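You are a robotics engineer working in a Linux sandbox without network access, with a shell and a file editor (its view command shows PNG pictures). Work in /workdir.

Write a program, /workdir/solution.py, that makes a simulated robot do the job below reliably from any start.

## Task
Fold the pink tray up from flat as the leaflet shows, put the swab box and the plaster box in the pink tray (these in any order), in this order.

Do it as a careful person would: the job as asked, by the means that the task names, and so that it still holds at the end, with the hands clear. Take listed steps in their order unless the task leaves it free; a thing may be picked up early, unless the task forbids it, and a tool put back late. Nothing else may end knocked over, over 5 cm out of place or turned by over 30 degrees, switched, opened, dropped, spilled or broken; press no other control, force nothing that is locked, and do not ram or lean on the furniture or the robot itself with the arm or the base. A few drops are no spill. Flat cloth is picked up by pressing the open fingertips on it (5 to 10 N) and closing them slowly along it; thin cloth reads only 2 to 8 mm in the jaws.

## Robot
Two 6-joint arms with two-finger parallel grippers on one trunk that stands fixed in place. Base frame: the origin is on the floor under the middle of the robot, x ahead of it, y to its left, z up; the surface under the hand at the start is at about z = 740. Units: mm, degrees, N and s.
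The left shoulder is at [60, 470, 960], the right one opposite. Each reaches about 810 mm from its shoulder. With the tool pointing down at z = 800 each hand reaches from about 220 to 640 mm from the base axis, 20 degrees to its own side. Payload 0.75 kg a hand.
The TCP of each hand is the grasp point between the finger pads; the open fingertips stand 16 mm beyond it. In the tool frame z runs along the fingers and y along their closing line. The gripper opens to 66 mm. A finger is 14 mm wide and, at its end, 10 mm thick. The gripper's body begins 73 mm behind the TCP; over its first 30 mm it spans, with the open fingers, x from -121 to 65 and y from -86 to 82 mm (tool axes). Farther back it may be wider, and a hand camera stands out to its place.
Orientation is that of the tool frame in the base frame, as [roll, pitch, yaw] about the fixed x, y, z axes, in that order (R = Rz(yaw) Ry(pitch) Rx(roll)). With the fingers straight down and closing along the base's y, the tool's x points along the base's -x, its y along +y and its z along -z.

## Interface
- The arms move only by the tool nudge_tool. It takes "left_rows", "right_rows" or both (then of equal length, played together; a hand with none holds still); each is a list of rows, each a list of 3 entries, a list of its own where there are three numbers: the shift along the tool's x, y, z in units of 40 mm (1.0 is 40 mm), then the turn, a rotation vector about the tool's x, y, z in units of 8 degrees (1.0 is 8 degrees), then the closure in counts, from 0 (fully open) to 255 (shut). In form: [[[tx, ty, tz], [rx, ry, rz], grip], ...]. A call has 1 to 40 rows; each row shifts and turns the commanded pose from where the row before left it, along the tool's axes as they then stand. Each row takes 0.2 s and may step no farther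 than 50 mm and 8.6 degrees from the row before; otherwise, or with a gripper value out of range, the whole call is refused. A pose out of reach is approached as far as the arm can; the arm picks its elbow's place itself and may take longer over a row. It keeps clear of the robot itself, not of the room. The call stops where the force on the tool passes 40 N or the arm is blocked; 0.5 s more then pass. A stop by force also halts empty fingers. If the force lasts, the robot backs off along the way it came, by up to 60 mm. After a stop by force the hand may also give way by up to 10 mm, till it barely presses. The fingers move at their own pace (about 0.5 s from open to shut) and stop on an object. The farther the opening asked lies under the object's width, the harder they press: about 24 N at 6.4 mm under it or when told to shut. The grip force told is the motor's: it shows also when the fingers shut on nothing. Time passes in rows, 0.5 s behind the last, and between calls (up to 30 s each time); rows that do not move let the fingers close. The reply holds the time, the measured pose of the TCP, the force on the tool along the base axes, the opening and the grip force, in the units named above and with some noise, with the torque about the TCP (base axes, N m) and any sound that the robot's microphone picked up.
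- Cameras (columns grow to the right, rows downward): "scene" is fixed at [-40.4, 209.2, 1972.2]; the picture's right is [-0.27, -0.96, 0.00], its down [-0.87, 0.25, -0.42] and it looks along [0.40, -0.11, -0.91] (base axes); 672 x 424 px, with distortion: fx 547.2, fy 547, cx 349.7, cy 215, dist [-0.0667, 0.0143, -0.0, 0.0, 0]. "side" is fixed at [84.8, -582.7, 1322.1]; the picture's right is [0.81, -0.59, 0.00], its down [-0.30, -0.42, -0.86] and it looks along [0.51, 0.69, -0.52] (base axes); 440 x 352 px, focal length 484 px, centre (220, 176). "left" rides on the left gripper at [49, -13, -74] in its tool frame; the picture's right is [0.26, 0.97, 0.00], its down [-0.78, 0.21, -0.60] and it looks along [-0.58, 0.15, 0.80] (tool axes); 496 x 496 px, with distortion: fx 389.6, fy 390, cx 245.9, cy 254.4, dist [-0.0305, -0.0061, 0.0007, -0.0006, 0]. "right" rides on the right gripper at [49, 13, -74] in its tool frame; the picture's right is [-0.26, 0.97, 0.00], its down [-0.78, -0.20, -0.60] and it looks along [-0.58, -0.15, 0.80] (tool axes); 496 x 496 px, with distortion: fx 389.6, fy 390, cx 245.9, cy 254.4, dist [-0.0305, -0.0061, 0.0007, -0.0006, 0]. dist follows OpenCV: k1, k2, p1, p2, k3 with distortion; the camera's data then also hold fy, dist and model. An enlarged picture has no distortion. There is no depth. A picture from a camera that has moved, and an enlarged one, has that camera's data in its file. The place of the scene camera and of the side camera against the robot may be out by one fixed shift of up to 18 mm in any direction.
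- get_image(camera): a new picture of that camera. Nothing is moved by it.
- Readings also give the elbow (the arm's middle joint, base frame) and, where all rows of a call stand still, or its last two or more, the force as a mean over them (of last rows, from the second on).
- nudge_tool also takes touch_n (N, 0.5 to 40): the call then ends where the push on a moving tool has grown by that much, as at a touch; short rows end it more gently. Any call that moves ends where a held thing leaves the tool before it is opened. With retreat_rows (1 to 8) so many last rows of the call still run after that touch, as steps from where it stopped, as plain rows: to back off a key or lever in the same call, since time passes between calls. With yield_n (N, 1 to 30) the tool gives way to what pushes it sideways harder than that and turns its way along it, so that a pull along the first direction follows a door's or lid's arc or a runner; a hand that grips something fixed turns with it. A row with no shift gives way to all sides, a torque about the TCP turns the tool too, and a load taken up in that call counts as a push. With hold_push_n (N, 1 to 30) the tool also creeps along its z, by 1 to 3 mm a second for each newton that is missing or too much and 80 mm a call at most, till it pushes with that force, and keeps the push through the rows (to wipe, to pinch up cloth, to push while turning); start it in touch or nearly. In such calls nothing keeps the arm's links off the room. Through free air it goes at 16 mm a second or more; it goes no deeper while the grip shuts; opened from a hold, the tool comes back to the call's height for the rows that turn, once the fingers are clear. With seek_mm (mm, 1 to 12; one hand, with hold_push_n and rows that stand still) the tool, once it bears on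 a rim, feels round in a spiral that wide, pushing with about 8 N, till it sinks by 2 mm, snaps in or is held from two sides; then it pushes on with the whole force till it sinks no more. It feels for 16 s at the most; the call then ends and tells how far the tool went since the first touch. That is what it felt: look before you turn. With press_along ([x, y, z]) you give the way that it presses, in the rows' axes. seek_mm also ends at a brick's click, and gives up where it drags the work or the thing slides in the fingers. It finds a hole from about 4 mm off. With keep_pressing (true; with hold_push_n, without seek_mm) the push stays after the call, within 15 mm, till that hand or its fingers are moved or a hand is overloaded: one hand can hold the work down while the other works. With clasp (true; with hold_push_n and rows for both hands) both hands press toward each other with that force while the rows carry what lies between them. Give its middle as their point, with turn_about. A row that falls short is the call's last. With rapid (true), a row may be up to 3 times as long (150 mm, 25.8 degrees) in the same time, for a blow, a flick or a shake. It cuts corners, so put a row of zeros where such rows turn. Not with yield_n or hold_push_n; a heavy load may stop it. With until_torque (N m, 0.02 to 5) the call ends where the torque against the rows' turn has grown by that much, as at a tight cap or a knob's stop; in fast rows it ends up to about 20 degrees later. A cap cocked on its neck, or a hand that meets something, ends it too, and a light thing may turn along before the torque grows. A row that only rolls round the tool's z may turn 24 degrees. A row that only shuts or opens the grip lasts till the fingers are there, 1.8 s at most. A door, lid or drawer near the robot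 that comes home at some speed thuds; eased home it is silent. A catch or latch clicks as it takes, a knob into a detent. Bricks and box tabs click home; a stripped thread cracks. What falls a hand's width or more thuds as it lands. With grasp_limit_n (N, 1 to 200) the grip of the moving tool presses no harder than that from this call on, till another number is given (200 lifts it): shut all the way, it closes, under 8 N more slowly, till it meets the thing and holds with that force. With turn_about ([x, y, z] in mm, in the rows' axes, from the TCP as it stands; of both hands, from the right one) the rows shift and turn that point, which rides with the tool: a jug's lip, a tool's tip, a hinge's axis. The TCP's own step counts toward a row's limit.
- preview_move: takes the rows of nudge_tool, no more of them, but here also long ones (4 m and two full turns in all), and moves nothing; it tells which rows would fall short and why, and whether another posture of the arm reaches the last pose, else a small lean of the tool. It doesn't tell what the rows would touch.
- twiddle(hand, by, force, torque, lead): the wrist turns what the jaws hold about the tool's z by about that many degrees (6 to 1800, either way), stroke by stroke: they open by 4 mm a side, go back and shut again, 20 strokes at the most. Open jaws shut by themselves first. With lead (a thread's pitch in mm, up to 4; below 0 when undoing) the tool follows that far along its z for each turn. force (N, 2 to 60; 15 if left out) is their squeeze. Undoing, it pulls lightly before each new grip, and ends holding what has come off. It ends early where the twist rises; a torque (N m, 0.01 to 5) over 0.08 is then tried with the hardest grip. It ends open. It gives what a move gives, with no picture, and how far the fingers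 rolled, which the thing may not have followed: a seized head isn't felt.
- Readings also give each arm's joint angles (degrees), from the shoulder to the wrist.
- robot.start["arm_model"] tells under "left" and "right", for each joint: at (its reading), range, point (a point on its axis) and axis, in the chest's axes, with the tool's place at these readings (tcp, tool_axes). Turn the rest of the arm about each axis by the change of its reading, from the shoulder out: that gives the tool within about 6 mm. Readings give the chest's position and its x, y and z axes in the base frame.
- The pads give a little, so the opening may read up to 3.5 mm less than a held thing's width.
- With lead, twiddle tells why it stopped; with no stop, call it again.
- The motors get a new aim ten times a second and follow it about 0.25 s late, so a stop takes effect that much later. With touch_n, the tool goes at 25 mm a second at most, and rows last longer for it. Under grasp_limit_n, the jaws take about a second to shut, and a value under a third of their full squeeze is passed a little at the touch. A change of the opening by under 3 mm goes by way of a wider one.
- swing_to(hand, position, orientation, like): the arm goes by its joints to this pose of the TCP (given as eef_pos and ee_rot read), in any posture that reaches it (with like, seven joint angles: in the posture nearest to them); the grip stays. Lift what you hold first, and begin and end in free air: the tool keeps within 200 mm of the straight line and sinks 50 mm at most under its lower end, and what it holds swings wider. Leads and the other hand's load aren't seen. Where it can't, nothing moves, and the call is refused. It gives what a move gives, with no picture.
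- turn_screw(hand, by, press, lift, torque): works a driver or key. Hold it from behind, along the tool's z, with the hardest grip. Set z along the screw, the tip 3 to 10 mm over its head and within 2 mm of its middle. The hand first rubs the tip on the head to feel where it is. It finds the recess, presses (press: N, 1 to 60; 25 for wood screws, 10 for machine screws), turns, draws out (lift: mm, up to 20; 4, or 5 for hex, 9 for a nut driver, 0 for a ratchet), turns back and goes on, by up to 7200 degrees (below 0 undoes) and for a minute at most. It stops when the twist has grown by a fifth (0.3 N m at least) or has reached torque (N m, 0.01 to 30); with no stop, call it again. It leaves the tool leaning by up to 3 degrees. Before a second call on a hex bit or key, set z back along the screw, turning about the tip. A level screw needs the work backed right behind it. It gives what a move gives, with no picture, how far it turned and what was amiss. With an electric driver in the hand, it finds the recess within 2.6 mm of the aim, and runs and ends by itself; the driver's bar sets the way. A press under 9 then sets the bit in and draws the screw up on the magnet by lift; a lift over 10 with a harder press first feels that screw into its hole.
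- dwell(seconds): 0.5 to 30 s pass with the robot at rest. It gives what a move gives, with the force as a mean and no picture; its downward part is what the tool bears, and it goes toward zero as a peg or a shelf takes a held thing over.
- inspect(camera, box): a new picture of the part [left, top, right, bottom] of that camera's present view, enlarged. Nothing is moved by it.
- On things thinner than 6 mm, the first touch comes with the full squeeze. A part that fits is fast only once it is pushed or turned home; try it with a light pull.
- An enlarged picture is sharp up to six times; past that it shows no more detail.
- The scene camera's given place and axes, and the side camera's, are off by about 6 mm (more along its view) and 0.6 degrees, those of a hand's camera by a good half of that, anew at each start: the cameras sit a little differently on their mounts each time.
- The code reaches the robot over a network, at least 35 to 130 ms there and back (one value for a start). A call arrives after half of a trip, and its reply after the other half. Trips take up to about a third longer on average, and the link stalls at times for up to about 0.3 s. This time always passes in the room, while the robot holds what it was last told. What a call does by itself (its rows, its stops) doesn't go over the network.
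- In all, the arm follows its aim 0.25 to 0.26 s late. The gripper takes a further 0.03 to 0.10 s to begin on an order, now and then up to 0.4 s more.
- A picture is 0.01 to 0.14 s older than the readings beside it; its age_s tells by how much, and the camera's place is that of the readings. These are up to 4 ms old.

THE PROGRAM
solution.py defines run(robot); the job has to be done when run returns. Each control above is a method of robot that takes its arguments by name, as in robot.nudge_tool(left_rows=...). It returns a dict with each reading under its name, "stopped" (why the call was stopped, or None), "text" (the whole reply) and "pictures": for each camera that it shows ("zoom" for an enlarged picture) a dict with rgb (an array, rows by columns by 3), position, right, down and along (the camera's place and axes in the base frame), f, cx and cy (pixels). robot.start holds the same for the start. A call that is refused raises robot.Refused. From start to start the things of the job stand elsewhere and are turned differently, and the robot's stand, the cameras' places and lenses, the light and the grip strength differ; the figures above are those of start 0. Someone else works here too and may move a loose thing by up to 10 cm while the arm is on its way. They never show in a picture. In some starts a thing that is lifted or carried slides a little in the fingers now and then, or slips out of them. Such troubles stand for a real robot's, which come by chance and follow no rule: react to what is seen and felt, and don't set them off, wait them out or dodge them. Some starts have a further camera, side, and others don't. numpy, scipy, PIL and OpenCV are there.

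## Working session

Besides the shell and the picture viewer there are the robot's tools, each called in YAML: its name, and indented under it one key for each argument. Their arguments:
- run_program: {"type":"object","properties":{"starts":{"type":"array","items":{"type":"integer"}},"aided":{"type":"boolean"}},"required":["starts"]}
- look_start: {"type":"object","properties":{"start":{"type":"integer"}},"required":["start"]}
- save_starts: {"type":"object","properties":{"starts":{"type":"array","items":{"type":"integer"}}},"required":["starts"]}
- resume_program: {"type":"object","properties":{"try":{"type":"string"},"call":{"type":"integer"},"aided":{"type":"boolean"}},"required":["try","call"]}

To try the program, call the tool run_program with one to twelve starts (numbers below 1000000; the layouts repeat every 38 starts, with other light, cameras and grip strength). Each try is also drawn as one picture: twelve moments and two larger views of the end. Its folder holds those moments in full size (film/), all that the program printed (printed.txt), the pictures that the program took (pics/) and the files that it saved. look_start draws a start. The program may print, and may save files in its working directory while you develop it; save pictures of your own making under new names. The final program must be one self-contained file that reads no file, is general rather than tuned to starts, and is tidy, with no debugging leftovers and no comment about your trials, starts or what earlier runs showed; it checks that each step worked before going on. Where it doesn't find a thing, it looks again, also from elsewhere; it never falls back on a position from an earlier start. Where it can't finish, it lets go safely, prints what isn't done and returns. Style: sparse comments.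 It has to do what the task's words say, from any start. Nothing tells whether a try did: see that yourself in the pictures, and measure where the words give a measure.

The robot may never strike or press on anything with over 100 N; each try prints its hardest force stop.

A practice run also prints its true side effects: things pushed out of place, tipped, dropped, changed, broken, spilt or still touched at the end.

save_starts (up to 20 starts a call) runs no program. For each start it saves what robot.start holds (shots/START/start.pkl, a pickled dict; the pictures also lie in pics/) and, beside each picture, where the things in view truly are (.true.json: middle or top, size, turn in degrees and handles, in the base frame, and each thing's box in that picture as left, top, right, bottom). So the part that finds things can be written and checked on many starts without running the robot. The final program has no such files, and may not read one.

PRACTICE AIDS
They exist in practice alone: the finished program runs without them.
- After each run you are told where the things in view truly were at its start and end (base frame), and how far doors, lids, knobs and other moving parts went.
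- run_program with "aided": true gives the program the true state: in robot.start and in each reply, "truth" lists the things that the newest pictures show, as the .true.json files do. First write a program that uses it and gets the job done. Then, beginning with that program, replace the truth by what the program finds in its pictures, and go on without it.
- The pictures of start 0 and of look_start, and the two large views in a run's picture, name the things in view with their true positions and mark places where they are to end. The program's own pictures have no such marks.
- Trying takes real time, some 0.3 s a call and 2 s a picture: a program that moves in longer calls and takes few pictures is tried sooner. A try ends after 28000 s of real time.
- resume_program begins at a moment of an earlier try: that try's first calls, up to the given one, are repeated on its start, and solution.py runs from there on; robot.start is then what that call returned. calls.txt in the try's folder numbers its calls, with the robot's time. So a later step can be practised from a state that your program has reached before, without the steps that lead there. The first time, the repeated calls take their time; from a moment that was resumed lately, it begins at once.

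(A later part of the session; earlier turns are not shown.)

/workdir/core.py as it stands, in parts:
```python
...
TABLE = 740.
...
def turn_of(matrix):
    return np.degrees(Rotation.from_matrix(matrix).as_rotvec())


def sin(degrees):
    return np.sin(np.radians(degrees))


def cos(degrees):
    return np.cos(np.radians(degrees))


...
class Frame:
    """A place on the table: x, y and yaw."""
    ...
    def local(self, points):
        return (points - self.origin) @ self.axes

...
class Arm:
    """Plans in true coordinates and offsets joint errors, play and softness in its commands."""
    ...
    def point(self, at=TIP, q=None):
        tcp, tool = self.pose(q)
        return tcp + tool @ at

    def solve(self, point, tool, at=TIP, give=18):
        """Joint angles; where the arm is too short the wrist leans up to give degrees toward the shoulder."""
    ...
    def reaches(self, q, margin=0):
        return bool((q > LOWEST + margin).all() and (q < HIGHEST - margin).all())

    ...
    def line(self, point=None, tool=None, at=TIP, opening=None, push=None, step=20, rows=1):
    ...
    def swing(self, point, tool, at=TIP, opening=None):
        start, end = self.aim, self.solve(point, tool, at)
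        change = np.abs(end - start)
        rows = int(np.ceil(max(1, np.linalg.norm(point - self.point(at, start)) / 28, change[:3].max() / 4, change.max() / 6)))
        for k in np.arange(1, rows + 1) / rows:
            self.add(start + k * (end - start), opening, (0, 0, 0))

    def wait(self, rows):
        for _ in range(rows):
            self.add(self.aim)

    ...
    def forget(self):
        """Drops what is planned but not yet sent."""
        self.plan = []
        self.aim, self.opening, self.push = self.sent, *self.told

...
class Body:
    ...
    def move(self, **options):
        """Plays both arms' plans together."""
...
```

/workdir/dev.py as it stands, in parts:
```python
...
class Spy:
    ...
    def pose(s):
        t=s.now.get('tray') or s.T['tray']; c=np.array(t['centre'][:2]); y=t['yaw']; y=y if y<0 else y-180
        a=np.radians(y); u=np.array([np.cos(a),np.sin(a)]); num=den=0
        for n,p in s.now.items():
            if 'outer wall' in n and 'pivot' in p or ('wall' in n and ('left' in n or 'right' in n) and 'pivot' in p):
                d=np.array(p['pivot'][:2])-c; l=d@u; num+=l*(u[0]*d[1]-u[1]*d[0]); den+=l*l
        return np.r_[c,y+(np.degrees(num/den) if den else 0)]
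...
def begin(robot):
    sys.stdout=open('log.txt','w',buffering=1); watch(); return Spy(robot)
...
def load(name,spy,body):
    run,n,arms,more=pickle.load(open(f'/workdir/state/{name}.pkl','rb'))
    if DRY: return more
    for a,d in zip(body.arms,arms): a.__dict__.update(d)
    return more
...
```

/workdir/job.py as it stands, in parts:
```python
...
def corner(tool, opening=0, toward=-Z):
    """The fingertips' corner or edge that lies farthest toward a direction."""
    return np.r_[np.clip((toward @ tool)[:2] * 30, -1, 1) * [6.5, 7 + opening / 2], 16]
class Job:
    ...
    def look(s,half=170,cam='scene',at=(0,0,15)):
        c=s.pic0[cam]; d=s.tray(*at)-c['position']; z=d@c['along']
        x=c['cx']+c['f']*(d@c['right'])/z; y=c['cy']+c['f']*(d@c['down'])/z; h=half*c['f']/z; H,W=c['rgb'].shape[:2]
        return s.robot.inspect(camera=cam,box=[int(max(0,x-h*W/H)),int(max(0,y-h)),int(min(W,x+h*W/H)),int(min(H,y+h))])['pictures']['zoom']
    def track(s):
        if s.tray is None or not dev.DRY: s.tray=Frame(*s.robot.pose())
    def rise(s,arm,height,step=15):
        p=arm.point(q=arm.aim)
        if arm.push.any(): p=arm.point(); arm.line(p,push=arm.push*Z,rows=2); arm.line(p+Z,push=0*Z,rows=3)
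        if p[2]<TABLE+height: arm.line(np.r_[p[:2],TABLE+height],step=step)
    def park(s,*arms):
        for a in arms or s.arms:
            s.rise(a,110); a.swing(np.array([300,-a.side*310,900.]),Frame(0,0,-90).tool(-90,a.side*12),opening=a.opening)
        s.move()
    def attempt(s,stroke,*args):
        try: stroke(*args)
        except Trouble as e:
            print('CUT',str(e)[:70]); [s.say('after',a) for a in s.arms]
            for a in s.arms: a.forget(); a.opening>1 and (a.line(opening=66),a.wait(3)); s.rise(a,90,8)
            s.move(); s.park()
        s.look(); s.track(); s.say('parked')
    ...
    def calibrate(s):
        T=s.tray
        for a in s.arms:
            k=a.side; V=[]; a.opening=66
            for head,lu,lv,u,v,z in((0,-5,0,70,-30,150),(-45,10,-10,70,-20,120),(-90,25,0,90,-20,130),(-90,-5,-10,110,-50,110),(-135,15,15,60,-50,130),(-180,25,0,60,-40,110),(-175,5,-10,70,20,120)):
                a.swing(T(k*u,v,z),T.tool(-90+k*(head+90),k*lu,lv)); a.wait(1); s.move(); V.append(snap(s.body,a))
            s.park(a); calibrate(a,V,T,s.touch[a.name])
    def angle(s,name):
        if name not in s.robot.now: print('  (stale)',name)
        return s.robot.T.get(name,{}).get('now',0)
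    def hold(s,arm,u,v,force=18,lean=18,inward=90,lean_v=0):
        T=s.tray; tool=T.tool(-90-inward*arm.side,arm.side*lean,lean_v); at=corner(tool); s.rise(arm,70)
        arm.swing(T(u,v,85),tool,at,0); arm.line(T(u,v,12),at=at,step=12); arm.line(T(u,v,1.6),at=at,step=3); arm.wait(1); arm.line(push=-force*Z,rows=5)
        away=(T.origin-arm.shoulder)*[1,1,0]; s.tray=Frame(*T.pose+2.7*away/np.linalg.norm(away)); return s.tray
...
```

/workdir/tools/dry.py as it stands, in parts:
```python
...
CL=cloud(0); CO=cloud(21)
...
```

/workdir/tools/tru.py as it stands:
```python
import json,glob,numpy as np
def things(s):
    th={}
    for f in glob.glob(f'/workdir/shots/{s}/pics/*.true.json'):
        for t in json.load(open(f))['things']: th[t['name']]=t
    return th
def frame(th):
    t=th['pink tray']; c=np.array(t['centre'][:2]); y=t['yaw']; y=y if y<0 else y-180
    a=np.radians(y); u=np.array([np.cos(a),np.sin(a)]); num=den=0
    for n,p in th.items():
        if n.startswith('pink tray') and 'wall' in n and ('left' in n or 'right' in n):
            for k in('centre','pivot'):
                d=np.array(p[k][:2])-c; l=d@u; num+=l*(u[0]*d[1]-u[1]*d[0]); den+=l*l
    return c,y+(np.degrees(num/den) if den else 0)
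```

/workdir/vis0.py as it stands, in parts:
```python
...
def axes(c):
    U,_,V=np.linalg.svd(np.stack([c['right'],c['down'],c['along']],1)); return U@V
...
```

```bash
cd /workdir && for s in 16 28; do echo == $s; sed -n '/inl/,$p' runs/050_start$s/log.txt | grep -v -e stale -e ' free' -e 'press' | sed 's/z0 t0 //; s/  */ /g; s/\[ /[/g; s/\. / /g' | cut -c1-170 | awk 'NR<=22 || (NR>=36 && NR<=44 && '$s'==28)'; done; echo; sed -n '/inl/,$p' runs/049_start16/log.txt | grep -v -e stale -e ' free' -e 'press' | sed 's/z0 t0 //; s/  */ /g; s/\[ /[/g; s/\. / /g' | cut -c1-170 | head -12
```

```text
== 16
left inl 1318 1799 rms 0.49 off [0.1 0.1 -0.5 -1.3 1.7 -3.8] sag [0.0, -0.05, 0.09, 0.25, 0.05, 0.0] bp [8.1 2.4 -1.3] mp [2.7 2.4 -3.4] touch [-0.1 0.2]
right inl 1300 1740 rms 0.46 off [-0.3 -0.1 0.3 -0.1 -1.7 -3.6] sag [0.0, 0.01, -0.02, 0.26, 0.22, 0.0] bp [-5.1 0.7 1.8] mp [-6.7 -3.1 -0.1] touch [-0.4 0.2]
drag 18/13 15/16 14/7 9/7 9/7 8/7 [8, 17]
53 dragged: l tip[-88 5.7 5.1] err[0.5 -0.4 0.5] F[-3.1 -1.5 -8.3] [386 -11 -86.9] | 
55 parked: [385 -11 -86.7] | 
57 held: l tip[-2.5 18.5 7.7] err[2.3 1.8 0.9] F[-3.8 -3 -20.7] [386 -14 -86.6] | 
58 down: r tip[4.1 -127.2 4.3] err[1.5 -1.1 1.9] F[-14.5 10.4 -15.7] [386 -14 -86.6] | 
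59 preload: r tip[2 -116.4 4.4] err[-0.6 0.7 2.1] F[-7.1 15.5 -10.8] [386 -14 -86.8] | 
60 lifting 24: r tip[8.5 -106.4 15.3] err[5.9 6.6 -6.2] F[-1.1 -0.4 1.9] [386 -14 -85.7] | LFE=1
60 holder: l tip[-2.8 16.8 8.1] err[2 0.1 1.3] F[-1.6 -8.7 -20.8] [386 -14 -85.7] | LFE=1
61 lifting 66: r tip[8 -89.9 37.4] err[5.4 -0.8 -8.1] F[-0.7 1.1 3 ] [386 -14 -85.6] | LFE=1
61 holder: l tip[-2.9 16.5 8.1] err[1.8 -0.1 1.3] F[-4.6 -12.5 -19.7] [386 -14 -85.6] | LFE=1
62 lift 88: r tip[4.2 -72.3 46.7] err[1.6 -0.7 -2.8] F[-2.5 2.6 -0.8] [386 -14 -85.7] | LFE=1
65 parked: [385 -14 -85.6] | 
67 held: l tip[-2.8 19.1 7.8] err[2 2.4 1.1] F[-5.2 -2.7 -20.6] [386 -17 -85.4] | LFE=1
68 down: r tip[2.6 -127.1 4.6] err[0.1 -1 2.3] F[-9.8 7.2 -11.8] [386 -17 -85.4] | LFE=1
69 preload: r tip[1.7 -116.4 4.5] err[-0.8 0.7 2.2] F[-5.1 15.6 -8.4] [386 -17 -85.5] | LFE=1
70 lifting 24: r tip[6.2 -108.8 15.7] err[3.7 4.1 -5.9] F[0.2 0.1 2.4] [387 -16 -84.4] | LFE=1
70 holder: l tip[-3.7 17.3 7.7] err[1.1 0.6 0.9] F[-2.2 -10.1 -21.3] [387 -16 -84.4] | LFE=1
71 lifting 66: r tip[7.6 -89.7 36.5] err[5.1 -0.6 -9 ] F[-0.4 1 2.2] [387 -16 -84.3] | LFE=1
71 holder: l tip[-3.8 17.2 7.8] err[1 0.5 1 ] F[-3.1 -12 -19.6] [387 -16 -84.3] | LFE=1
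72 lift 88: r tip[4.3 -72.1 46.3] err[1.8 -0.6 -3.2] F[-3.1 3 -1 ] [386 -16 -84.3] | LFE=1
== 28
left inl 1332 1689 rms 0.55 off [-0.7 -0.1 0.2 3.2 -1.8 -1.7] sag [0.0, 0.02, 0.05, 0.48, 0.06, 0.0] bp [-7.3 -2.1 0.6] mp [4.4 -0.1 1.4] touch [-0.2 -0 ]
right inl 1279 1669 rms 0.54 off [-0.1 -0.3 -0 0.9 -0.5 4.9] sag [0.0, -0.01, -0.08, 0.16, 0.15, 0.0] bp [-4.6 -2.6 -2.7] mp [3.2 0.1 -3 ] touch [0.4 -0.2]
drag 19/12 17/13 13/12 9/2 9/6 8/8 9/8 11/8 [14, 20]
65 dragged: l tip[-87.4 6.9 4.6] err[1.1 0.7 -0.1] F[-8.1 -1.6 -11 ] [386 -26 -86.6] | LWT=1
67 parked: [386 -26 -86.7] | LWT=1
69 held: l tip[-4.7 17.3 6 ] err[0.2 0.6 -0.6] F[-1.4 -0.6 -20.2] [387 -28 -86.7] | LWT=1
70 down: r tip[3 -125.2 2.4] err[0.4 0.9 0.1] F[-5.7 6.9 -7.8] [387 -28 -86.7] | LWT=1
71 preload: r tip[2.9 -117.2 2.7] err[0.3 -0.1 0.3] F[-2.1 15.5 -9 ] [387 -28 -86.7] | LWT=1
72 lifting 24: r tip[3.8 -115.2 15.5] err[1.2 -2.2 -6 ] F[4.2 7.8 3.6] [387 -28 -86.3] | FW=16 LWT=1
72 holder: l tip[-4.9 17.1 6.2] err[0.1 0.4 -0.3] F[-2.4 -9.3 -18.8] [387 -28 -86.3] | FW=16 LWT=1
73 lifting 66: r tip[3.9 -100 38.4] err[1.4 -10.9 -7.1] F[-2.1 8.7 -3.2] [387 -28 -86.3] | FW=50 LWT=1
73 holder: l tip[-4.9 17 6.1] err[0.1 0.3 -0.4] F[-1.4 -9.3 -19 ] [387 -28 -86.3] | FW=50 LWT=1
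74 lift 88: r tip[3.6 -73.5 49.9] err[1.1 -1.9 0.4] F[-5 4.6 -5.2] [387 -28 -86.3] | FW=87 LWT=1
77 parked: [386 -28 -86.] | LWT=1
79 held: l tip[-35.5 35.4 4.7] err[-1 1.6 0.5] F[-2.3 -0.8 -17.9] [388 -30 -86.2] | FW=42 LWT=1
80 down: r tip[23 -113.6 18.1] err[-0.5 -0.6 -0.9] F[-3.1 2.6 -1.3] [388 -30 -86.2] | FW=42 LWT=1
81 preload: r tip[25.1 -106.2 17.1] err[1.7 -2.2 -1.9] F[-6.2 6.9 -3.8] [388 -30 -86.2] | FW=42 LWT=1
82 lift 90: r tip[24.6 -71.9 32 ] err[1.1 -2.7 -2.3] F[-3.6 6.1 -1.1] [388 -30 -86.2] | FW=90 LWT=1
83 fold 163: r tip[22.7 -43.6 15 ] err[-0.5 -5.5 3.1] F[-9.3 9.4 -13.9] [388 -29 -86.2] | FW=149 LFE=-23 LWT=1 RFE=-23
83 holder: l tip[-36.4 36 4.6] err[-1.9 2.2 0.4] F[1.8 -2.2 -17.7] [388 -29 -86.2] | FW=149 LFE=-23 LWT=1 RFE=-23
86 parked: [387 -27 -86.1] | LWT=1 RFE=-12
88 held: l tip[-14.6 7.1 6.3] err[-1.1 2.1 0.6] F[-6.4 -2.9 -17.4] [389 -29 -86.] | FW=77 LFE=-12 LWT=1 RFE=-12
102 lifting 66: r tip[8.4 84.5 37.7] err[-0.2 -1.9 -7.7] F[3.7 -5.8 1.4] [390 -30 -86.6] | FW=77 LFE=-12 RFE=-12
102 holder: l tip[-13.5 7.2 6 ] err[-0.1 2.2 0.3] F[-1 6 -18.8] [390 -30 -86.6] | FW=77 LFE=-12 RFE=-12
103 lift 88: r tip[10.3 69.8 44.4] err[1.7 0.9 -5.1] F[3.8 -4.5 1.4] [390 -30 -86.6] | FW=77 LFE=-12 RFE=-12
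106 parked: [389 -28 -86.7] | RFE=-12
108 held: l tip[-13.8 6.3 6.4] err[-0.4 1.4 0.6] F[-3.8 -1.1 -19.8] [391 -31 -86.7] | FW=77 LFE=-12 RFE=-12
109 down: r tip[6.7 124.3 5.4] err[-1.9 1 3 ] F[-3.6 0.2 -8.9] [391 -31 -86.7] | FW=77 LFE=-12 RFE=-12
110 preload: r tip[6.1 117 5.1] err[-2.5 2.7 2.7] F[1.5 -14.6 -1 ] [391 -31 -86.7] | FW=77 LFE=-12 RFE=-12
111 lifting 24: r tip[0.2 95.4 9.4] err[-8.4 -14.9 -12.1] F[3.6 -5.3 2.1] [390 -31 -87.1] | FW=77 LFE=-12 RFE=-12
111 holder: l tip[-13.7 6.4 6.2] err[-0.3 1.4 0.5] F[-3.6 4.4 -20 ] [390 -31 -87.1] | FW=77 LFE=-12 RFE=-12

left inl 1314 1808 rms 0.45 off [0.3 -0 -0.4 -1.3 1.6 -3.8] sag [0.0, -0.02, 0.04, 0.25, 0.26, 0.0] bp [5.2 1.7 -0.6] mp [2.6 2.1 -3.4] touch [-0.1 0.2]
right inl 1314 1773 rms 0.46 off [0 0.1 0.2 -0 -1.7 -3.5] sag [0.0, -0.01, 0.01, 0.03, 0.04, 0.0] bp [-3.6 -1.7 2.2] mp [-6.4 -2.9 0 ] touch [-0.2 0.1]
drag 13/17 15/16 15/9 8/7 9/6 [9, 12]
52 dragged: l tip[-90.2 6.9 5.2] err[-1.7 0.8 0.2] F[-4.8 -1.5 -8.8] [385 -10 -88.4] | 
54 parked: [385 -9 -88.7] | 
56 held: l tip[-3.2 18 7.3] err[1.6 1.5 0.6] F[-7.4 -5.6 -19.3] [387 -12 -88.4] | 
57 down: r tip[2.5 -120.8 4.6] err[0.7 0.8 2 ] F[-12.4 7.6 -12.2] [387 -12 -88.4] | 
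58 preload: r tip[1.3 -115.9 4.8] err[-0.6 0.7 2.2] F[-8.2 16.8 -8.6] [387 -12 -88.5] | 
59 lifting 24: r tip[3.3 -114.4 14.7] err[1.4 -2 -7.1] F[3.4 8.1 3.1] [387 -12 -87.6] | FW=12
59 holder: l tip[-3.1 17.6 7.3] err[1.7 1.1 0.6] F[-5.5 -12 -19.1] [387 -12 -87.6] | FW=12
60 lifting 66: r tip[4.5 -101.3 36 ] err[2.6 -12.8 -9.7] F[-2.8 7.1 0.1] [387 -13 -87.] | FW=42
60 holder: l tip[-3.6 17.1 7.4] err[1.1 0.6 0.6] F[-5 -11 -18.8] [387 -13 -87.] | FW=42
```

```bash
cd /workdir && cp solution.py state/sol_050.py
cat > solution.py <<'E'
import sys; sys.path.insert(0,'/workdir')
import dev
from job import *
def run(robot):
    robot=dev.begin(robot); J=s=Job(robot); J.pic0=robot.start['pictures']; L,R=J.arms
    J.track(); J.park(); goal=Frame(381,-58,-89)
    J.attempt(J.drag,goal)
    if not dev.DRY: J.calibrate()
    J.look(); J.track()
    arm=R; m=1; holder=L
    for k,n in((-1,'front wall'),(1,'back wall')):
      for lean in 0,12,24:
        try:
            if J.tray.pose[0]<376 or J.tray.pose[0]>392 or abs(J.tray.pose[2]+90)>5: J.attempt(J.drag,goal)
            if k>0: s.hold(holder,-m*6,-5,21,35,15,-10)
            else: s.hold(holder,-m*6,22,20,39,-30,19)
            s.move(); first=True
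            for psi in 0,-5,5:
              o=f'{n} lean{lean} psi{psi}: '
              for preload in 6,10,14,18:
                s.track(); T=s.tray; u=m*10; out=k*T.axes[:,1]
                tool=T.tool(-90-m*90-m*k*psi,m*lean,-k*3); at=corner(tool,3,-out-Z)
                edge=lambda a,r=47.2:(T(u,k*(61+r*cos(a)),r*sin(a)),cos(a)*out+sin(a)*Z)
                p=edge(0)[0]
                if first: arm.swing(p+6*out+75*Z,tool,at,0); first=False
                arm.line(p+6*out+10*Z,tool,at,step=12); arm.line(p+5*out,at=at,step=3); arm.wait(1); s.move()
                dz=(arm.point(at)[2]-TABLE)*Z; f0=arm.force[2]; off=dz.copy(); push=preload-4
                arm.line(p+off,at=at,step=2,push=-push*out); arm.wait(1); holder.line(push=holder.push*Z+(preload-4)*.7*out,rows=3); s.move()
                for _ in range(2):
                    push+=.7*(preload-arm.force@out); off+=Z*np.clip(.2*(arm.force[2]-4),-.6,.6)
                    arm.line(p+off,at=at,push=-max(push,.1)*out,rows=2); s.move()
                F=arm.force.copy(); gap=(arm.point(at)-p)@out; zz=arm.point(at)[2]-TABLE
                for a in np.arange(1,19,1.4): q,d=edge(a); arm.line(q+off,at=at,push=-max(push,.1)*d)
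                s.move(); ang=s.angle(n); s.track()
                o+=f'| {preload} z{dz[2]:.1f}/{f0:.0f}>{zz:.1f} g{gap:.1f} ff{push:.0f} F{F@out:.0f},{F[2]:.0f}>{arm.force@out:.0f} A={ang:.0f} '
                arm.line(arm.point(at)+Z,at=at,push=0*Z,rows=2); arm.line(p+8*out+12*Z,at=at,step=6); holder.line(push=holder.push*Z,rows=2); s.move()
              print(o,s.tray.pose)
            s.park(); s.look(); s.track()
        except Trouble as e:
            print(o,'CUT',str(e)[:70])
            for a in s.arms: a.forget(); s.rise(a,90,8)
            s.move(); s.park(); s.look(); s.track()
E
python tools/dry.py 16 2>&1 | awk 'NR%12==1' | head -20; grep CUT /tmp/dry/log.txt | cut -c1-200
```

```text
call 36: hands 24 plate 74
call 79: hands 20 plate 69
call 117: hands 18 plate 82
call 250: hands 7 plate 129
call 262: hands 2 plate 138
call 274: hands 11 plate 131
call 289: hands 13 plate 133
call 301: hands 9 plate 131
call 313: hands 5 plate 133
call 331: hands 8 plate 136
call 347: hands 21 plate 132
call 361: hands 4 plate 140
call 377: hands 16 plate 136
call 391: hands 3 plate 144
call 441: hands 4 plate 145
```

```bash
cd /workdir && cat > tools/clear.py <<'E'
import sys,pickle,itertools; sys.path[:0]=['/workdir','/workdir/tools']
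from job import *
from dry import CL
from scipy.spatial import cKDTree
st=pickle.load(open('shots/0/start.pkl','rb')); L,R=Arm('left',st),Arm('right',st)
T=Frame(383,-55,-89); m=1
def cloud(arm,p,tool,at):
    q=arm.solve(p,tool,at); tcp,t=arm.pose(q); return tcp+CL@t.T,arm.reaches(q,3),np.linalg.norm(turn_of(t.T@tool))
for k in -1,1:
  for ul,hd in (12,0),(12,25),(12,-25),(25,0):
    out=k*T.axes[:,1]; P=[]
    for a,lean in (0,2),(30,2),(60,14),(88,24):
        tool=T.tool(-90-m*90+hd,lean,-k*3); c,ok,e=cloud(R,T(ul,k*(61+47*cos(a)),47*sin(a)-12*(a>0)),tool,corner(tool,3,-out-Z)); P.append(c)
        if a==0: e0=(ok,round(e,1))
    tree=cKDTree(np.concatenate(P)); best=[]
    for lu,lv,inw in itertools.product((20,28,35,42),(-24,-12,0,12,24),(-60,-30,0,30,60)):
        tool=T.tool(-90+inw,-lu,lv); c,ok,e=cloud(L,T(-8,-k*12,1.6),tool,corner(tool)); body=CL[:,2]<-60; l=T.local(c[body])
        floor=(l[:,2]-np.where((l[:,1]>115)|((k>0)&(abs(l[:,1]+68)<15)&(abs(l[:,0])<150)),47,2)).min()
        if ok and e<1 and floor>12: best.append((round(tree.query(c)[0].min()),lu,lv,inw,round(floor)))
    print(k,ul,hd,e0,sorted(best)[::-1][:4])
E
python tools/clear.py
```

```text
-1 12 0 (True, np.float64(0.0)) [(27, 42, 12, -30, 21), (26, 42, 12, -60, 25), (22, 35, 12, -30, 24), (17, 35, 12, -60, 37)]
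-1 12 25 (True, np.float64(0.0)) [(31, 42, 12, -30, 21), (29, 42, 12, -60, 25), (24, 35, 12, -30, 24), (21, 35, 12, -60, 37)]
-1 12 -25 (False, np.float64(0.0)) [(31, 42, 12, -30, 21), (31, 42, 12, -60, 25), (24, 35, 12, -30, 24), (20, 35, 12, -60, 37)]
-1 25 0 (True, np.float64(0.0)) [(36, 42, 12, -30, 21), (35, 42, 12, -60, 25), (27, 35, 12, -30, 24), (26, 35, 12, -60, 37)]
1 12 0 (False, np.float64(0.5)) [(6, 20, -12, 60, 13), (5, 20, -12, 30, 13), (4, 28, 0, 30, 14), (4, 20, 0, 30, 24)]
1 12 25 (True, np.float64(0.0)) [(7, 20, 0, 30, 24), (7, 20, -12, 30, 13), (5, 20, -12, 60, 13), (4, 28, 0, 60, 17)]
1 12 -25 (False, np.float64(0.3)) [(6, 28, 0, 30, 14), (6, 20, -12, 60, 13), (6, 20, -12, 30, 13), (3, 20, 0, 60, 27)]
1 25 0 (True, np.float64(0.0)) [(12, 20, -12, 30, 13), (11, 20, -12, 60, 13), (7, 28, 0, 30, 14), (6, 28, 0, 60, 17)]
```

```bash
cd /workdir && sed -i 's/for k in -1,1:/for k in 1,:/; s/(-60,-30,0,30,60))/(-180,-150,-120,-90,90,120,150))/; s/(12,0),(12,25),(12,-25),(25,0)/(20,0),(20,12)/' tools/clear.py && python tools/clear.py
```

```text
1 20 0 (True, np.float64(0.0)) [(17, 28, -12, 90, 14), (15, 35, 0, -180, 16), (12, 28, 0, 90, 24), (12, 28, 0, -180, 24)]
1 20 12 (True, np.float64(0.0)) [(19, 28, -12, 90, 14), (18, 35, 0, -180, 16), (14, 28, 0, 90, 24), (14, 28, 0, -180, 24)]
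```

```bash
cd /workdir && sed -i 's/s.hold(holder,-m\*6,-5,21,35,15,-10)/s.hold(holder,-m*6,-12,21,35,-180,-2)/; s/s.hold(holder,-m\*6,22,20,39,-30,19)/s.hold(holder,-m*6,14,20,41,-30,13)/; s/u=m\*10; out/u=m*(20 if k>0 else 12); out/' solution.py && python tools/dry.py 16 2>&1 | awk 'NR%12==1' | head -20; grep CUT /tmp/dry/log.txt | cut -c1-200
```

```text
call 29: hands 25 plate 58
call 43: hands 5 plate 92
call 67: hands 4 plate 89
call 82: hands 13 plate 45
call 113: hands 19 plate 39
call 139: hands 21 plate 47
call 192: hands 24 plate 82
call 261: hands 4 plate 95
call 278: hands 22 plate 88
call 292: hands 2 plate 99
call 308: hands 17 plate 89
call 332: hands 18 plate 93
call 346: hands 4 plate 101
call 363: hands 6 plate 97
call 383: hands 8 plate 90
call 417: hands 22 plate 98
call 464: hands 22 plate 98
```

run_program:
  starts: [16,28]
  aided: true

```text
start 16: the program ran to its end; ended at 788 s after 420 calls; force stops 3, the hardest at 40 N; side effects: none; picture: runs/051_start16/film.png
truly, at the start (base frame, mm): pink tray middle [396.0, -9.0, 741.0], turned -80.0 degrees; swab box middle [585.0, 146.0, 758.0], turned 137.0 degrees; pink tray inside top [400.0, -8.0, 742.0], turned -80.0 degrees; plaster box middle [600.0, -189.0, 758.0], turned -21.0 degrees; pink tray right inner wall middle [425.0, -172.0, 741.0], turned to 0.0 degrees (shut 90.0, open 0.0); pink tray right front ear middle [334.0, -137.0, 741.0], turned to 0.0 degrees (shut 90.0, open 0.0); pink tray right wall top middle [421.0, -147.0, 741.0], turned to 0.0 degrees (shut 90.0, open 0.0); pink tray right outer wall middle [416.0, -122.0, 741.0], turned to 0.0 degrees (shut 90.0, open 0.0); pink tray right back ear middle [498.0, -108.0, 741.0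], turned to 0.0 degrees (shut 90.0, open 0.0); pink tray front wall middle [313.0, -24.0, 741.0], turned to 0.0 degrees (shut 90.0, open 0.0); pink tray back wall middle [480.0, 6.0, 741.0], turned to -0.0 degrees (shut 90.0, open 0.0); black travel pack middle [477.0, -470.0, 776.0], turned 94.0 degrees; pink tray left front ear middle [295.0, 90.0, 741.0], turned to 0.0 degrees (shut 90.0, open 0.0); pink tray left outer wall middle [376.0, 104.0, 741.0], turned to 0.0 degrees (shut 90.0, open 0.0); figure rail middle [442.0, 470.0, 759.0], turned -88.0 degrees; white travel pack middle [582.0, -470.0, 776.0], turned -87.0 degrees
truly, at the end (base frame, mm): pink tray middle [373.0, -56.0, 741.0], turned -95.0 degrees; swab box middle [585.0, 146.0, 758.0], turned 137.0 degrees; pink tray inside top [377.0, -56.0, 742.0], turned -95.0 degrees; plaster box middle [600.0, -189.0, 758.0], turned -21.0 degrees; figure two tile middle [337.0, 302.0, 776.0], turned -90.0 degrees; figure seven tile middle [337.0, 369.0, 776.0], turned -90.0 degrees; pink tray right inner wall middle [359.0, -221.0, 742.0], turned to 0.1 degrees (shut 90.0, open 0.0); pink tray right wall top middle [361.0, -195.0, 741.0], turned to 0.2 degrees (shut 90.0, open 0.0); pink tray right front ear middle [282.0, -164.0, 748.0], turned to -0.2 degrees (shut 90.0, open 0.0); pink tray right outer wall middle [364.0, -170.0, 741.0], turned to 0.3 degrees (shut 90.0, open 0.0); sale burst middle [530.0, 275.0, 812.0], turned -90.0 degrees; pink tray right back ear middle [446.0, -177.0, 741.0], turned to 0.3 degrees (shut 90.0, open 0.0); figure rail middle [442.0, 470.0, 759.0], turned -88.0 degrees; black travel pack middle [477.0, -470.0, 776.0], turned 94.0 degrees; pink tray left inner wall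 middle [386.0, 110.0, 742.0], turned to 0.1 degrees (shut 90.0, open 0.0); yellow lane ticket middle [337.0, -552.0, 766.0], turned -90.0 degrees
truly, parts that move: pink tray right inner wall turns from 90 (shut) to 0 (open) degrees: 0 at the start, -0.1 to 0.2 on the way, 0.1 at the end; pink tray right front ear turns from 90 (shut) to 0 (open) degrees: 0 at the start, -0.2 to 0.5 on the way, -0.2 at the end; pink tray right wall top turns from 90 (shut) to 0 (open) degrees: 0 at the start, -0.2 to 0.8 on the way, 0.2 at the end; pink tray right outer wall turns from 90 (shut) to 0 (open) degrees: 0 at the start, -0.1 to 0.6 on the way, 0.3 at the end; pink tray right back ear turns from 90 (shut) to 0 (open) degrees: 0 at the start, 0 to 1 on the way, 0.3 at the end; pink tray front wall turns from 90 (shut) to 0 (open) degrees: 0 at the start, 0 to 41.5 on the way, 19.6 at the end; pink tray back wall turns from 90 (shut) to 0 (open) degrees: -0 at the start, -0 to 12.9 on the way, 0.1 at the end; pink tray left front ear turns from 90 (shut) to 0 (open) degrees: 0 at the start, 0 to 1.3 on the way, 0.1 at the end

start 28: the program ran to its end; ended at 762 s after 411 calls; force stops 3, the hardest at 40 N; side effects: none; picture: runs/051_start28/film.png
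truly, at the start (base frame, mm): pink tray middle [417.0, -59.0, 741.0], turned -58.0 degrees; swab box middle [613.0, 89.0, 758.0], turned -171.0 degrees; pink tray inside top [420.0, -57.0, 742.0], turned -58.0 degrees; plaster box middle [599.0, -103.0, 759.0], turned 59.0 degrees; pink tray right front ear middle [406.0, -200.0, 741.0], turned to 0.0 degrees (shut 90.0, open 0.0); pink tray front wall middle [345.0, -103.0, 741.0], turned to -0.0 degrees (shut 90.0, open 0.0); pink tray right outer wall middle [477.0, -156.0, 741.0], turned to 0.0 degrees (shut 90.0, open 0.0); pink tray right wall top middle [490.0, -178.0, 741.0], turned to 0.0 degrees (shut 90.0, open 0.0); pink tray right inner wall middle [504.0, -200.0, 741.0], turned to 0.0 degrees (shut 90.0, open 0.0); pink tray right back ear middle [548.0, -113.0, 741.0], turned to -0.0 degrees (shut 90.0, open 0.0); pink tray left front ear middle [286.0, -4.0, 741.0], turned to -0.0 degrees (shut 90.0, open 0.0); pink tray back wall middle [489.0, -15.0, 741.0], turned to -0.0 degrees (shut 90.0, open 0.0); pink tray left outer wall middle [357.0, 39.0, 741.0], turned to 0.0 degrees (shut 90.0, open 0.0); figure zero tile middle [336.0, 437.0, 776.0], turned -90.0 degrees; figure rail middle [442.0, 470.0, 759.0], turned -88.0 degrees; pink tray left wall top middle [343.0, 61.0, 741.0], turned to 0.0 degrees (shut 90.0, open 0.0)
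truly, at the end (base frame, mm): pink tray middle [371.0, -58.0, 741.0], turned -95.0 degrees; swab box middle [613.0, 89.0, 758.0], turned -171.0 degrees; pink tray inside top [375.0, -58.0, 742.0], turned -95.0 degrees; plaster box middle [542.0, -152.0, 758.0], turned 79.0 degrees; figure two tile middle [336.0, 303.0, 776.0], turned -90.0 degrees; figure seven tile middle [336.0, 370.0, 776.0], turned -90.0 degrees; figure zero tile middle [336.0, 437.0, 776.0], turned -90.0 degrees; pink tray right inner wall middle [356.0, -223.0, 741.0], turned to -0.1 degrees (shut 90.0, open 0.0); pink tray right wall top middle [359.0, -198.0, 741.0], turned to -0.2 degrees (shut 90.0, open 0.0); pink tray right front ear middle [281.0, -165.0, 751.0], turned to -0.3 degrees (shut 90.0, open 0.0); pink tray right outer wall middle [361.0, -172.0, 741.0], turned to 0.5 degrees (shut 90.0, open 0.0); sale burst middle [529.0, 275.0, 812.0], turned -90.0 degrees; pink tray right back ear middle [444.0, -180.0, 741.0], turned to 0.3 degrees (shut 90.0, open 0.0); figure rail middle [442.0, 470.0, 759.0], turned -88.0 degrees; black travel pack middle [477.0, -470.0, 776.0], turned 94.0 degrees; pink tray left inner wall middle [387.0, 107.0, 742.0], turned to 0.0 degrees (shut 90.0, open 0.0)
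truly, parts that move: pink tray right front ear turns from 90 (shut) to 0 (open) degrees: 0 at the start, -0.3 to 0.1 on the way, -0.3 at the end; pink tray front wall turns from 90 (shut) to 0 (open) degrees: -0 at the start, -0 to 54.8 on the way, 27.3 at the end; pink tray right outer wall turns from 90 (shut) to 0 (open) degrees: 0 at the start, 0 to 0.5 on the way, 0.5 at the end; pink tray right wall top turns from 90 (shut) to 0 (open) degrees: 0 at the start, -0.2 to 0.2 on the way, -0.2 at the end; pink tray right inner wall turns from 90 (shut) to 0 (open) degrees: 0 at the start, -0.1 to 0.1 on the way, -0.1 at the end; pink tray right back ear turns from 90 (shut) to 0 (open) degrees: -0 at the start, -0.3 to 0.5 on the way, 0.3 at the end; pink tray left front ear turns from 90 (shut) to 0 (open) degrees: -0 at the start, -0 to 0.1 on the way, -0 at the end; pink tray back wall turns from 90 (shut) to 0 (open) degrees: -0 at the start, -0 to 11 on the way, 0.5 at the end
```

```bash
cd /workdir && for d in runs/051*; do echo $d; grep -e psi -e CUT $d/log.txt | sed 's/ wall lean/ /; s/  */ /g' | cut -c1-230; done
```

```text
runs/051_start16
front 0 psi0: | 6 z1.7/11>1.6 g0.5 ff2 F8,6>3 A=10 | 10 z1.6/10>1.6 g0.4 ff7 F10,2>5 A=12 | 14 z1.7/10>1.4 g-0.2 ff10 F15,5>6 A=13 | 18 z1.6/8>1.6 g-10.9 ff21 F15,3>5 A=13 [403. -58. -81.3]
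front 0 psi-5: | 6 z1.4/12>1.5 g0.1 ff3 F6,4>-1 A=-0 | 10 z1.6/12>1.4 g-0.3 ff7 F10,4>3 A=13 | 14 z1.3/10>1.1 g-1.5 ff13 F15,2>6 A=15 | 18 z1.4/6>1.4 g-2.2 ff15 F16,5>6 A=16 [411. -57. -76.8]
front 0 psi5: | 6 z1.4/8>1.4 g3.6 ff-1 F7,3>2 A=1 | 10 z1.2/10>1.5 g1.1 ff4 F12,5>2 A=2 | 14 z1.1/10>1.2 g-0.6 ff7 F14,4>4 A=12 | 18 z1.4/9>1.2 g-1.4 ff14 F20,6>7 A=14 [414. -55. -73.5]
front 12 psi0: | 6 z1.1/15>1.4 g0.1 ff-4 F3,1>-1 A=2 | 10 z1.2/12>1.3 g-0.2 ff7 F10,5>4 A=16 | 14 z1.4/11>1.3 g-0.7 ff13 F16,6>6 A=17 | 18 z1.4/6>3.3 g-8.5 ff21 F16,2>5 A=18 [408. -59. -75.8]
front 12 psi-5: | 6 z1.3/9>1.0 g0.8 ff4 F8,6>2 A=16 | 10 z1.2/9>1.3 g0.3 ff6 F12,6>3 A=18 | 14 z1.1/10>1.0 g-0.1 ff11 F12,6>6 A=21 | 18 z1.4/10>1.5 g-1.6 ff15 F16,4>8 A=24 [410. -58. -75.4]
front 12 psi5: | 6 z1.1/8>1.1 g2.9 ff3 F6,3>0 A=9 | 10 z1.2/12>1.2 g-1.4 ff8 F10,8>2 A=24 | 14 z1.3/12>1.9 g-2.7 ff14 F13,3>5 A=27 | 18 z1.2/12>2.6 g-9.6 ff20 F13,2>4 A=30 [418. -56. -70.9]
front 24 psi0: | 6 z1.4/16>2.1 g1.4 ff-4 F2,0>0 A=13 | 10 z1.4/14>1.3 g-2.5 ff8 F9,4>2 A=27 | 14 z1.4/15>1.7 g-3.7 ff13 F12,3>5 A=29 | 18 z1.1/13>2.9 g-6.8 ff20 F15,3>6 A=35 [404. -61. -76.9]
front 24 psi-5: | 6 z1.2/12>2.0 g1.7 ff-2 F2,0>1 A=16 | 10 z1.1/11>1.2 g-1.9 ff7 F8,4>3 A=30 | 14 z1.2/14>1.8 g-3.1 ff14 F13,3>3 A=35 | 18 z1.2/14>2.7 g-4.3 ff18 F15,4>4 A=40 [408. -60. -74.1]
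front 24 psi5: | 6 z1.4/16>1.3 g5.1 ff-3 F6,5>-0 A=18 | 10 z1.5/14>2.1 g-3.3 ff10 F8,4>2 A=35 | 14 z1.5/13>1.8 g-4.7 ff14 F12,4>3 A=37 | 18 z1.2/14>2.8 g-5.5 ff18 F16,5>4 A=42 [410. -59. -72.1]
back 0 psi0: | 6 z0.8/6>0.9 g5.5 ff-3 F8,5>9 A=6 | 10 z0.8/5>1.2 g2.0 ff6 F10,3>15 A=10 | 14 z1.0/4>1.0 g-0.9 ff14 F18,4>18 A=-0 | 18 z1.0/7>2.4 g-1.1 ff21 F23,3>25 A=-0 [388. -57. -84.5]
back 0 psi-5: | 6 z0.9/5>1.3 g2.9 ff3 F2,2>9 A=10 | 10 z0.7/5>1.0 g1.1 ff8 F3,2>13 A=10 CUT a move was cut short (stopped in row 6 (left hand): the force on the t
back 12 psi0: | 6 z0.6/14>0.7 g3.5 ff0 F6,2>10 A=13 | 10 z0.5/14>0.8 g0.3 ff9 F5,1>11 A=8 CUT a move was cut short (stopped in row 11 (left hand): the force on the 
back 24 psi0: | 6 z1.0/8>0.7 g1.6 ff3 F6,5>7 A=8 CUT a move was cut short (stopped in row 5 (left hand): the force on the t
runs/051_start28
front 0 psi0: | 6 z-0.5/10>-0.4 g0.6 ff1 F5,5>1 A=0 | 10 z-0.2/1>-0.2 g0.3 ff5 F11,5>3 A=13 | 14 z-0.5/5>-0.1 g-1.1 ff10 F14,3>5 A=14 | 18 z-0.0/1>-0.2 g-1.2 ff14 F16,1>7 A=13 [397. -64. -78.9]
front 0 psi-5: | 6 z-0.2/3>-0.1 g0.3 ff2 F6,3>0 A=1 | 10 z-0.4/6>-0.3 g-0.2 ff6 F11,4>4 A=17 | 14 z-0.2/7>-0.1 g-0.8 ff10 F13,3>5 A=18 | 18 z-0.3/6>-0.3 g-0.5 ff13 F19,5>6 A=21 [400. -63. -76.4]
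front 0 psi5: | 6 z0.3/2>-0.5 g-0.3 ff3 F6,3>2 A=17 | 10 z-0.4/5>-0.4 g-0.0 ff7 F12,5>3 A=23 | 14 z-0.3/3>-0.2 g-0.6 ff11 F13,3>4 A=27 | 18 z-0.1/9>-0.0 g-6.2 ff18 F13,3>5 A=30 [408. -62. -73.1]
front 12 psi0: | 6 z-0.7/8>0.1 g0.6 ff-3 F2,-0>1 A=13 | 10 z-0.5/7>-0.4 g-1.2 ff7 F11,4>3 A=25 | 14 z-0.4/3>-0.2 g-2.9 ff13 F13,3>4 A=32 | 18 z-0.3/4>0.9 g-5.9 ff19 F15,4>5 A=38 [400. -61. -77.6]
front 12 psi-5: | 6 z-0.3/2>-0.3 g-0.1 ff2 F8,6>1 A=17 | 10 z-0.4/3>-0.4 g-1.3 ff8 F11,6>2 A=34 | 14 z-0.3/3>-0.2 g-2.8 ff12 F14,4>3 A=39 | 18 z-0.4/3>-0.1 g-3.6 ff16 F17,4>3 A=43 [401. -62. -76.2]
front 12 psi5: | 6 z-0.4/12>-0.5 g3.3 ff1 F5,3>-0 A=21 | 10 z-0.4/5>-0.3 g-3.3 ff9 F8,3>2 A=36 | 14 z-0.3/5>0.4 g-4.8 ff14 F13,5>3 A=41 | 18 z-0.2/6>0.2 g-5.3 ff18 F15,5>4 A=45 [403. -62. -74.4]
front 24 psi0: | 6 z-0.6/6>-0.1 g-3.1 ff4 F5,3>1 A=33 | 10 z-0.5/5>-0.5 g-4.3 ff8 F9,3>1 A=38 | 14 z-0.3/2>0.4 g-5.6 ff12 F13,5>3 A=42 | 18 z-0.3/3>2.5 g-6.7 ff17 F17,5>4 A=48 [393. -61. -81.6]
front 24 psi-5: | 6 z-0.5/5>-0.7 g-1.8 ff4 F9,6>1 A=34 | 10 z-0.4/6>-0.6 g-2.9 ff8 F10,5>2 A=39 | 14 z-0.6/2>2.0 g-5.2 ff13 F14,5>3 A=47 | 18 z0.6/2>3.2 g-6.4 ff17 F16,5>2 A=52 [393. -61. -81.8]
front 24 psi5: | 6 z0.0/2>0.1 g-4.6 ff6 F5,3>1 A=32 | 10 z0.1/2>0.9 g-5.8 ff12 F10,4>0 A=45 | 14 z-0.3/3>3.2 g-7.5 ff13 F11,5>2 A=45 | 18 z-0.2/1>3.8 g-9.2 ff19 F13,6>2 A=55 [395. -60. -81.6]
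back 0 psi0: | 6 z1.5/12>1.4 g2.8 ff2 F9,4>7 A=7 CUT a move was cut short (stopped in row 10 (left hand): the force on the 
back 12 psi0: | 6 z1.2/12>1.3 g2.2 ff0 F5,3>8 A=11 | 10 z1.1/11>1.4 g-0.3 ff7 F7,0>13 A=11 CUT a move was cut short (stopped in row 11 (left hand): the force on the 
back 24 psi0: | 6 z1.7/10>1.2 g3.6 ff1 F5,4>9 A=9 | 10 z1.3/10>1.3 g0.2 ff10 F8,5>14 A=8 | 14 z1.5/15>1.4 g-0.5 ff15 F13,4>17 A=6 CUT a move was cut short (stopped in row 10 (left hand): the force on the 
```

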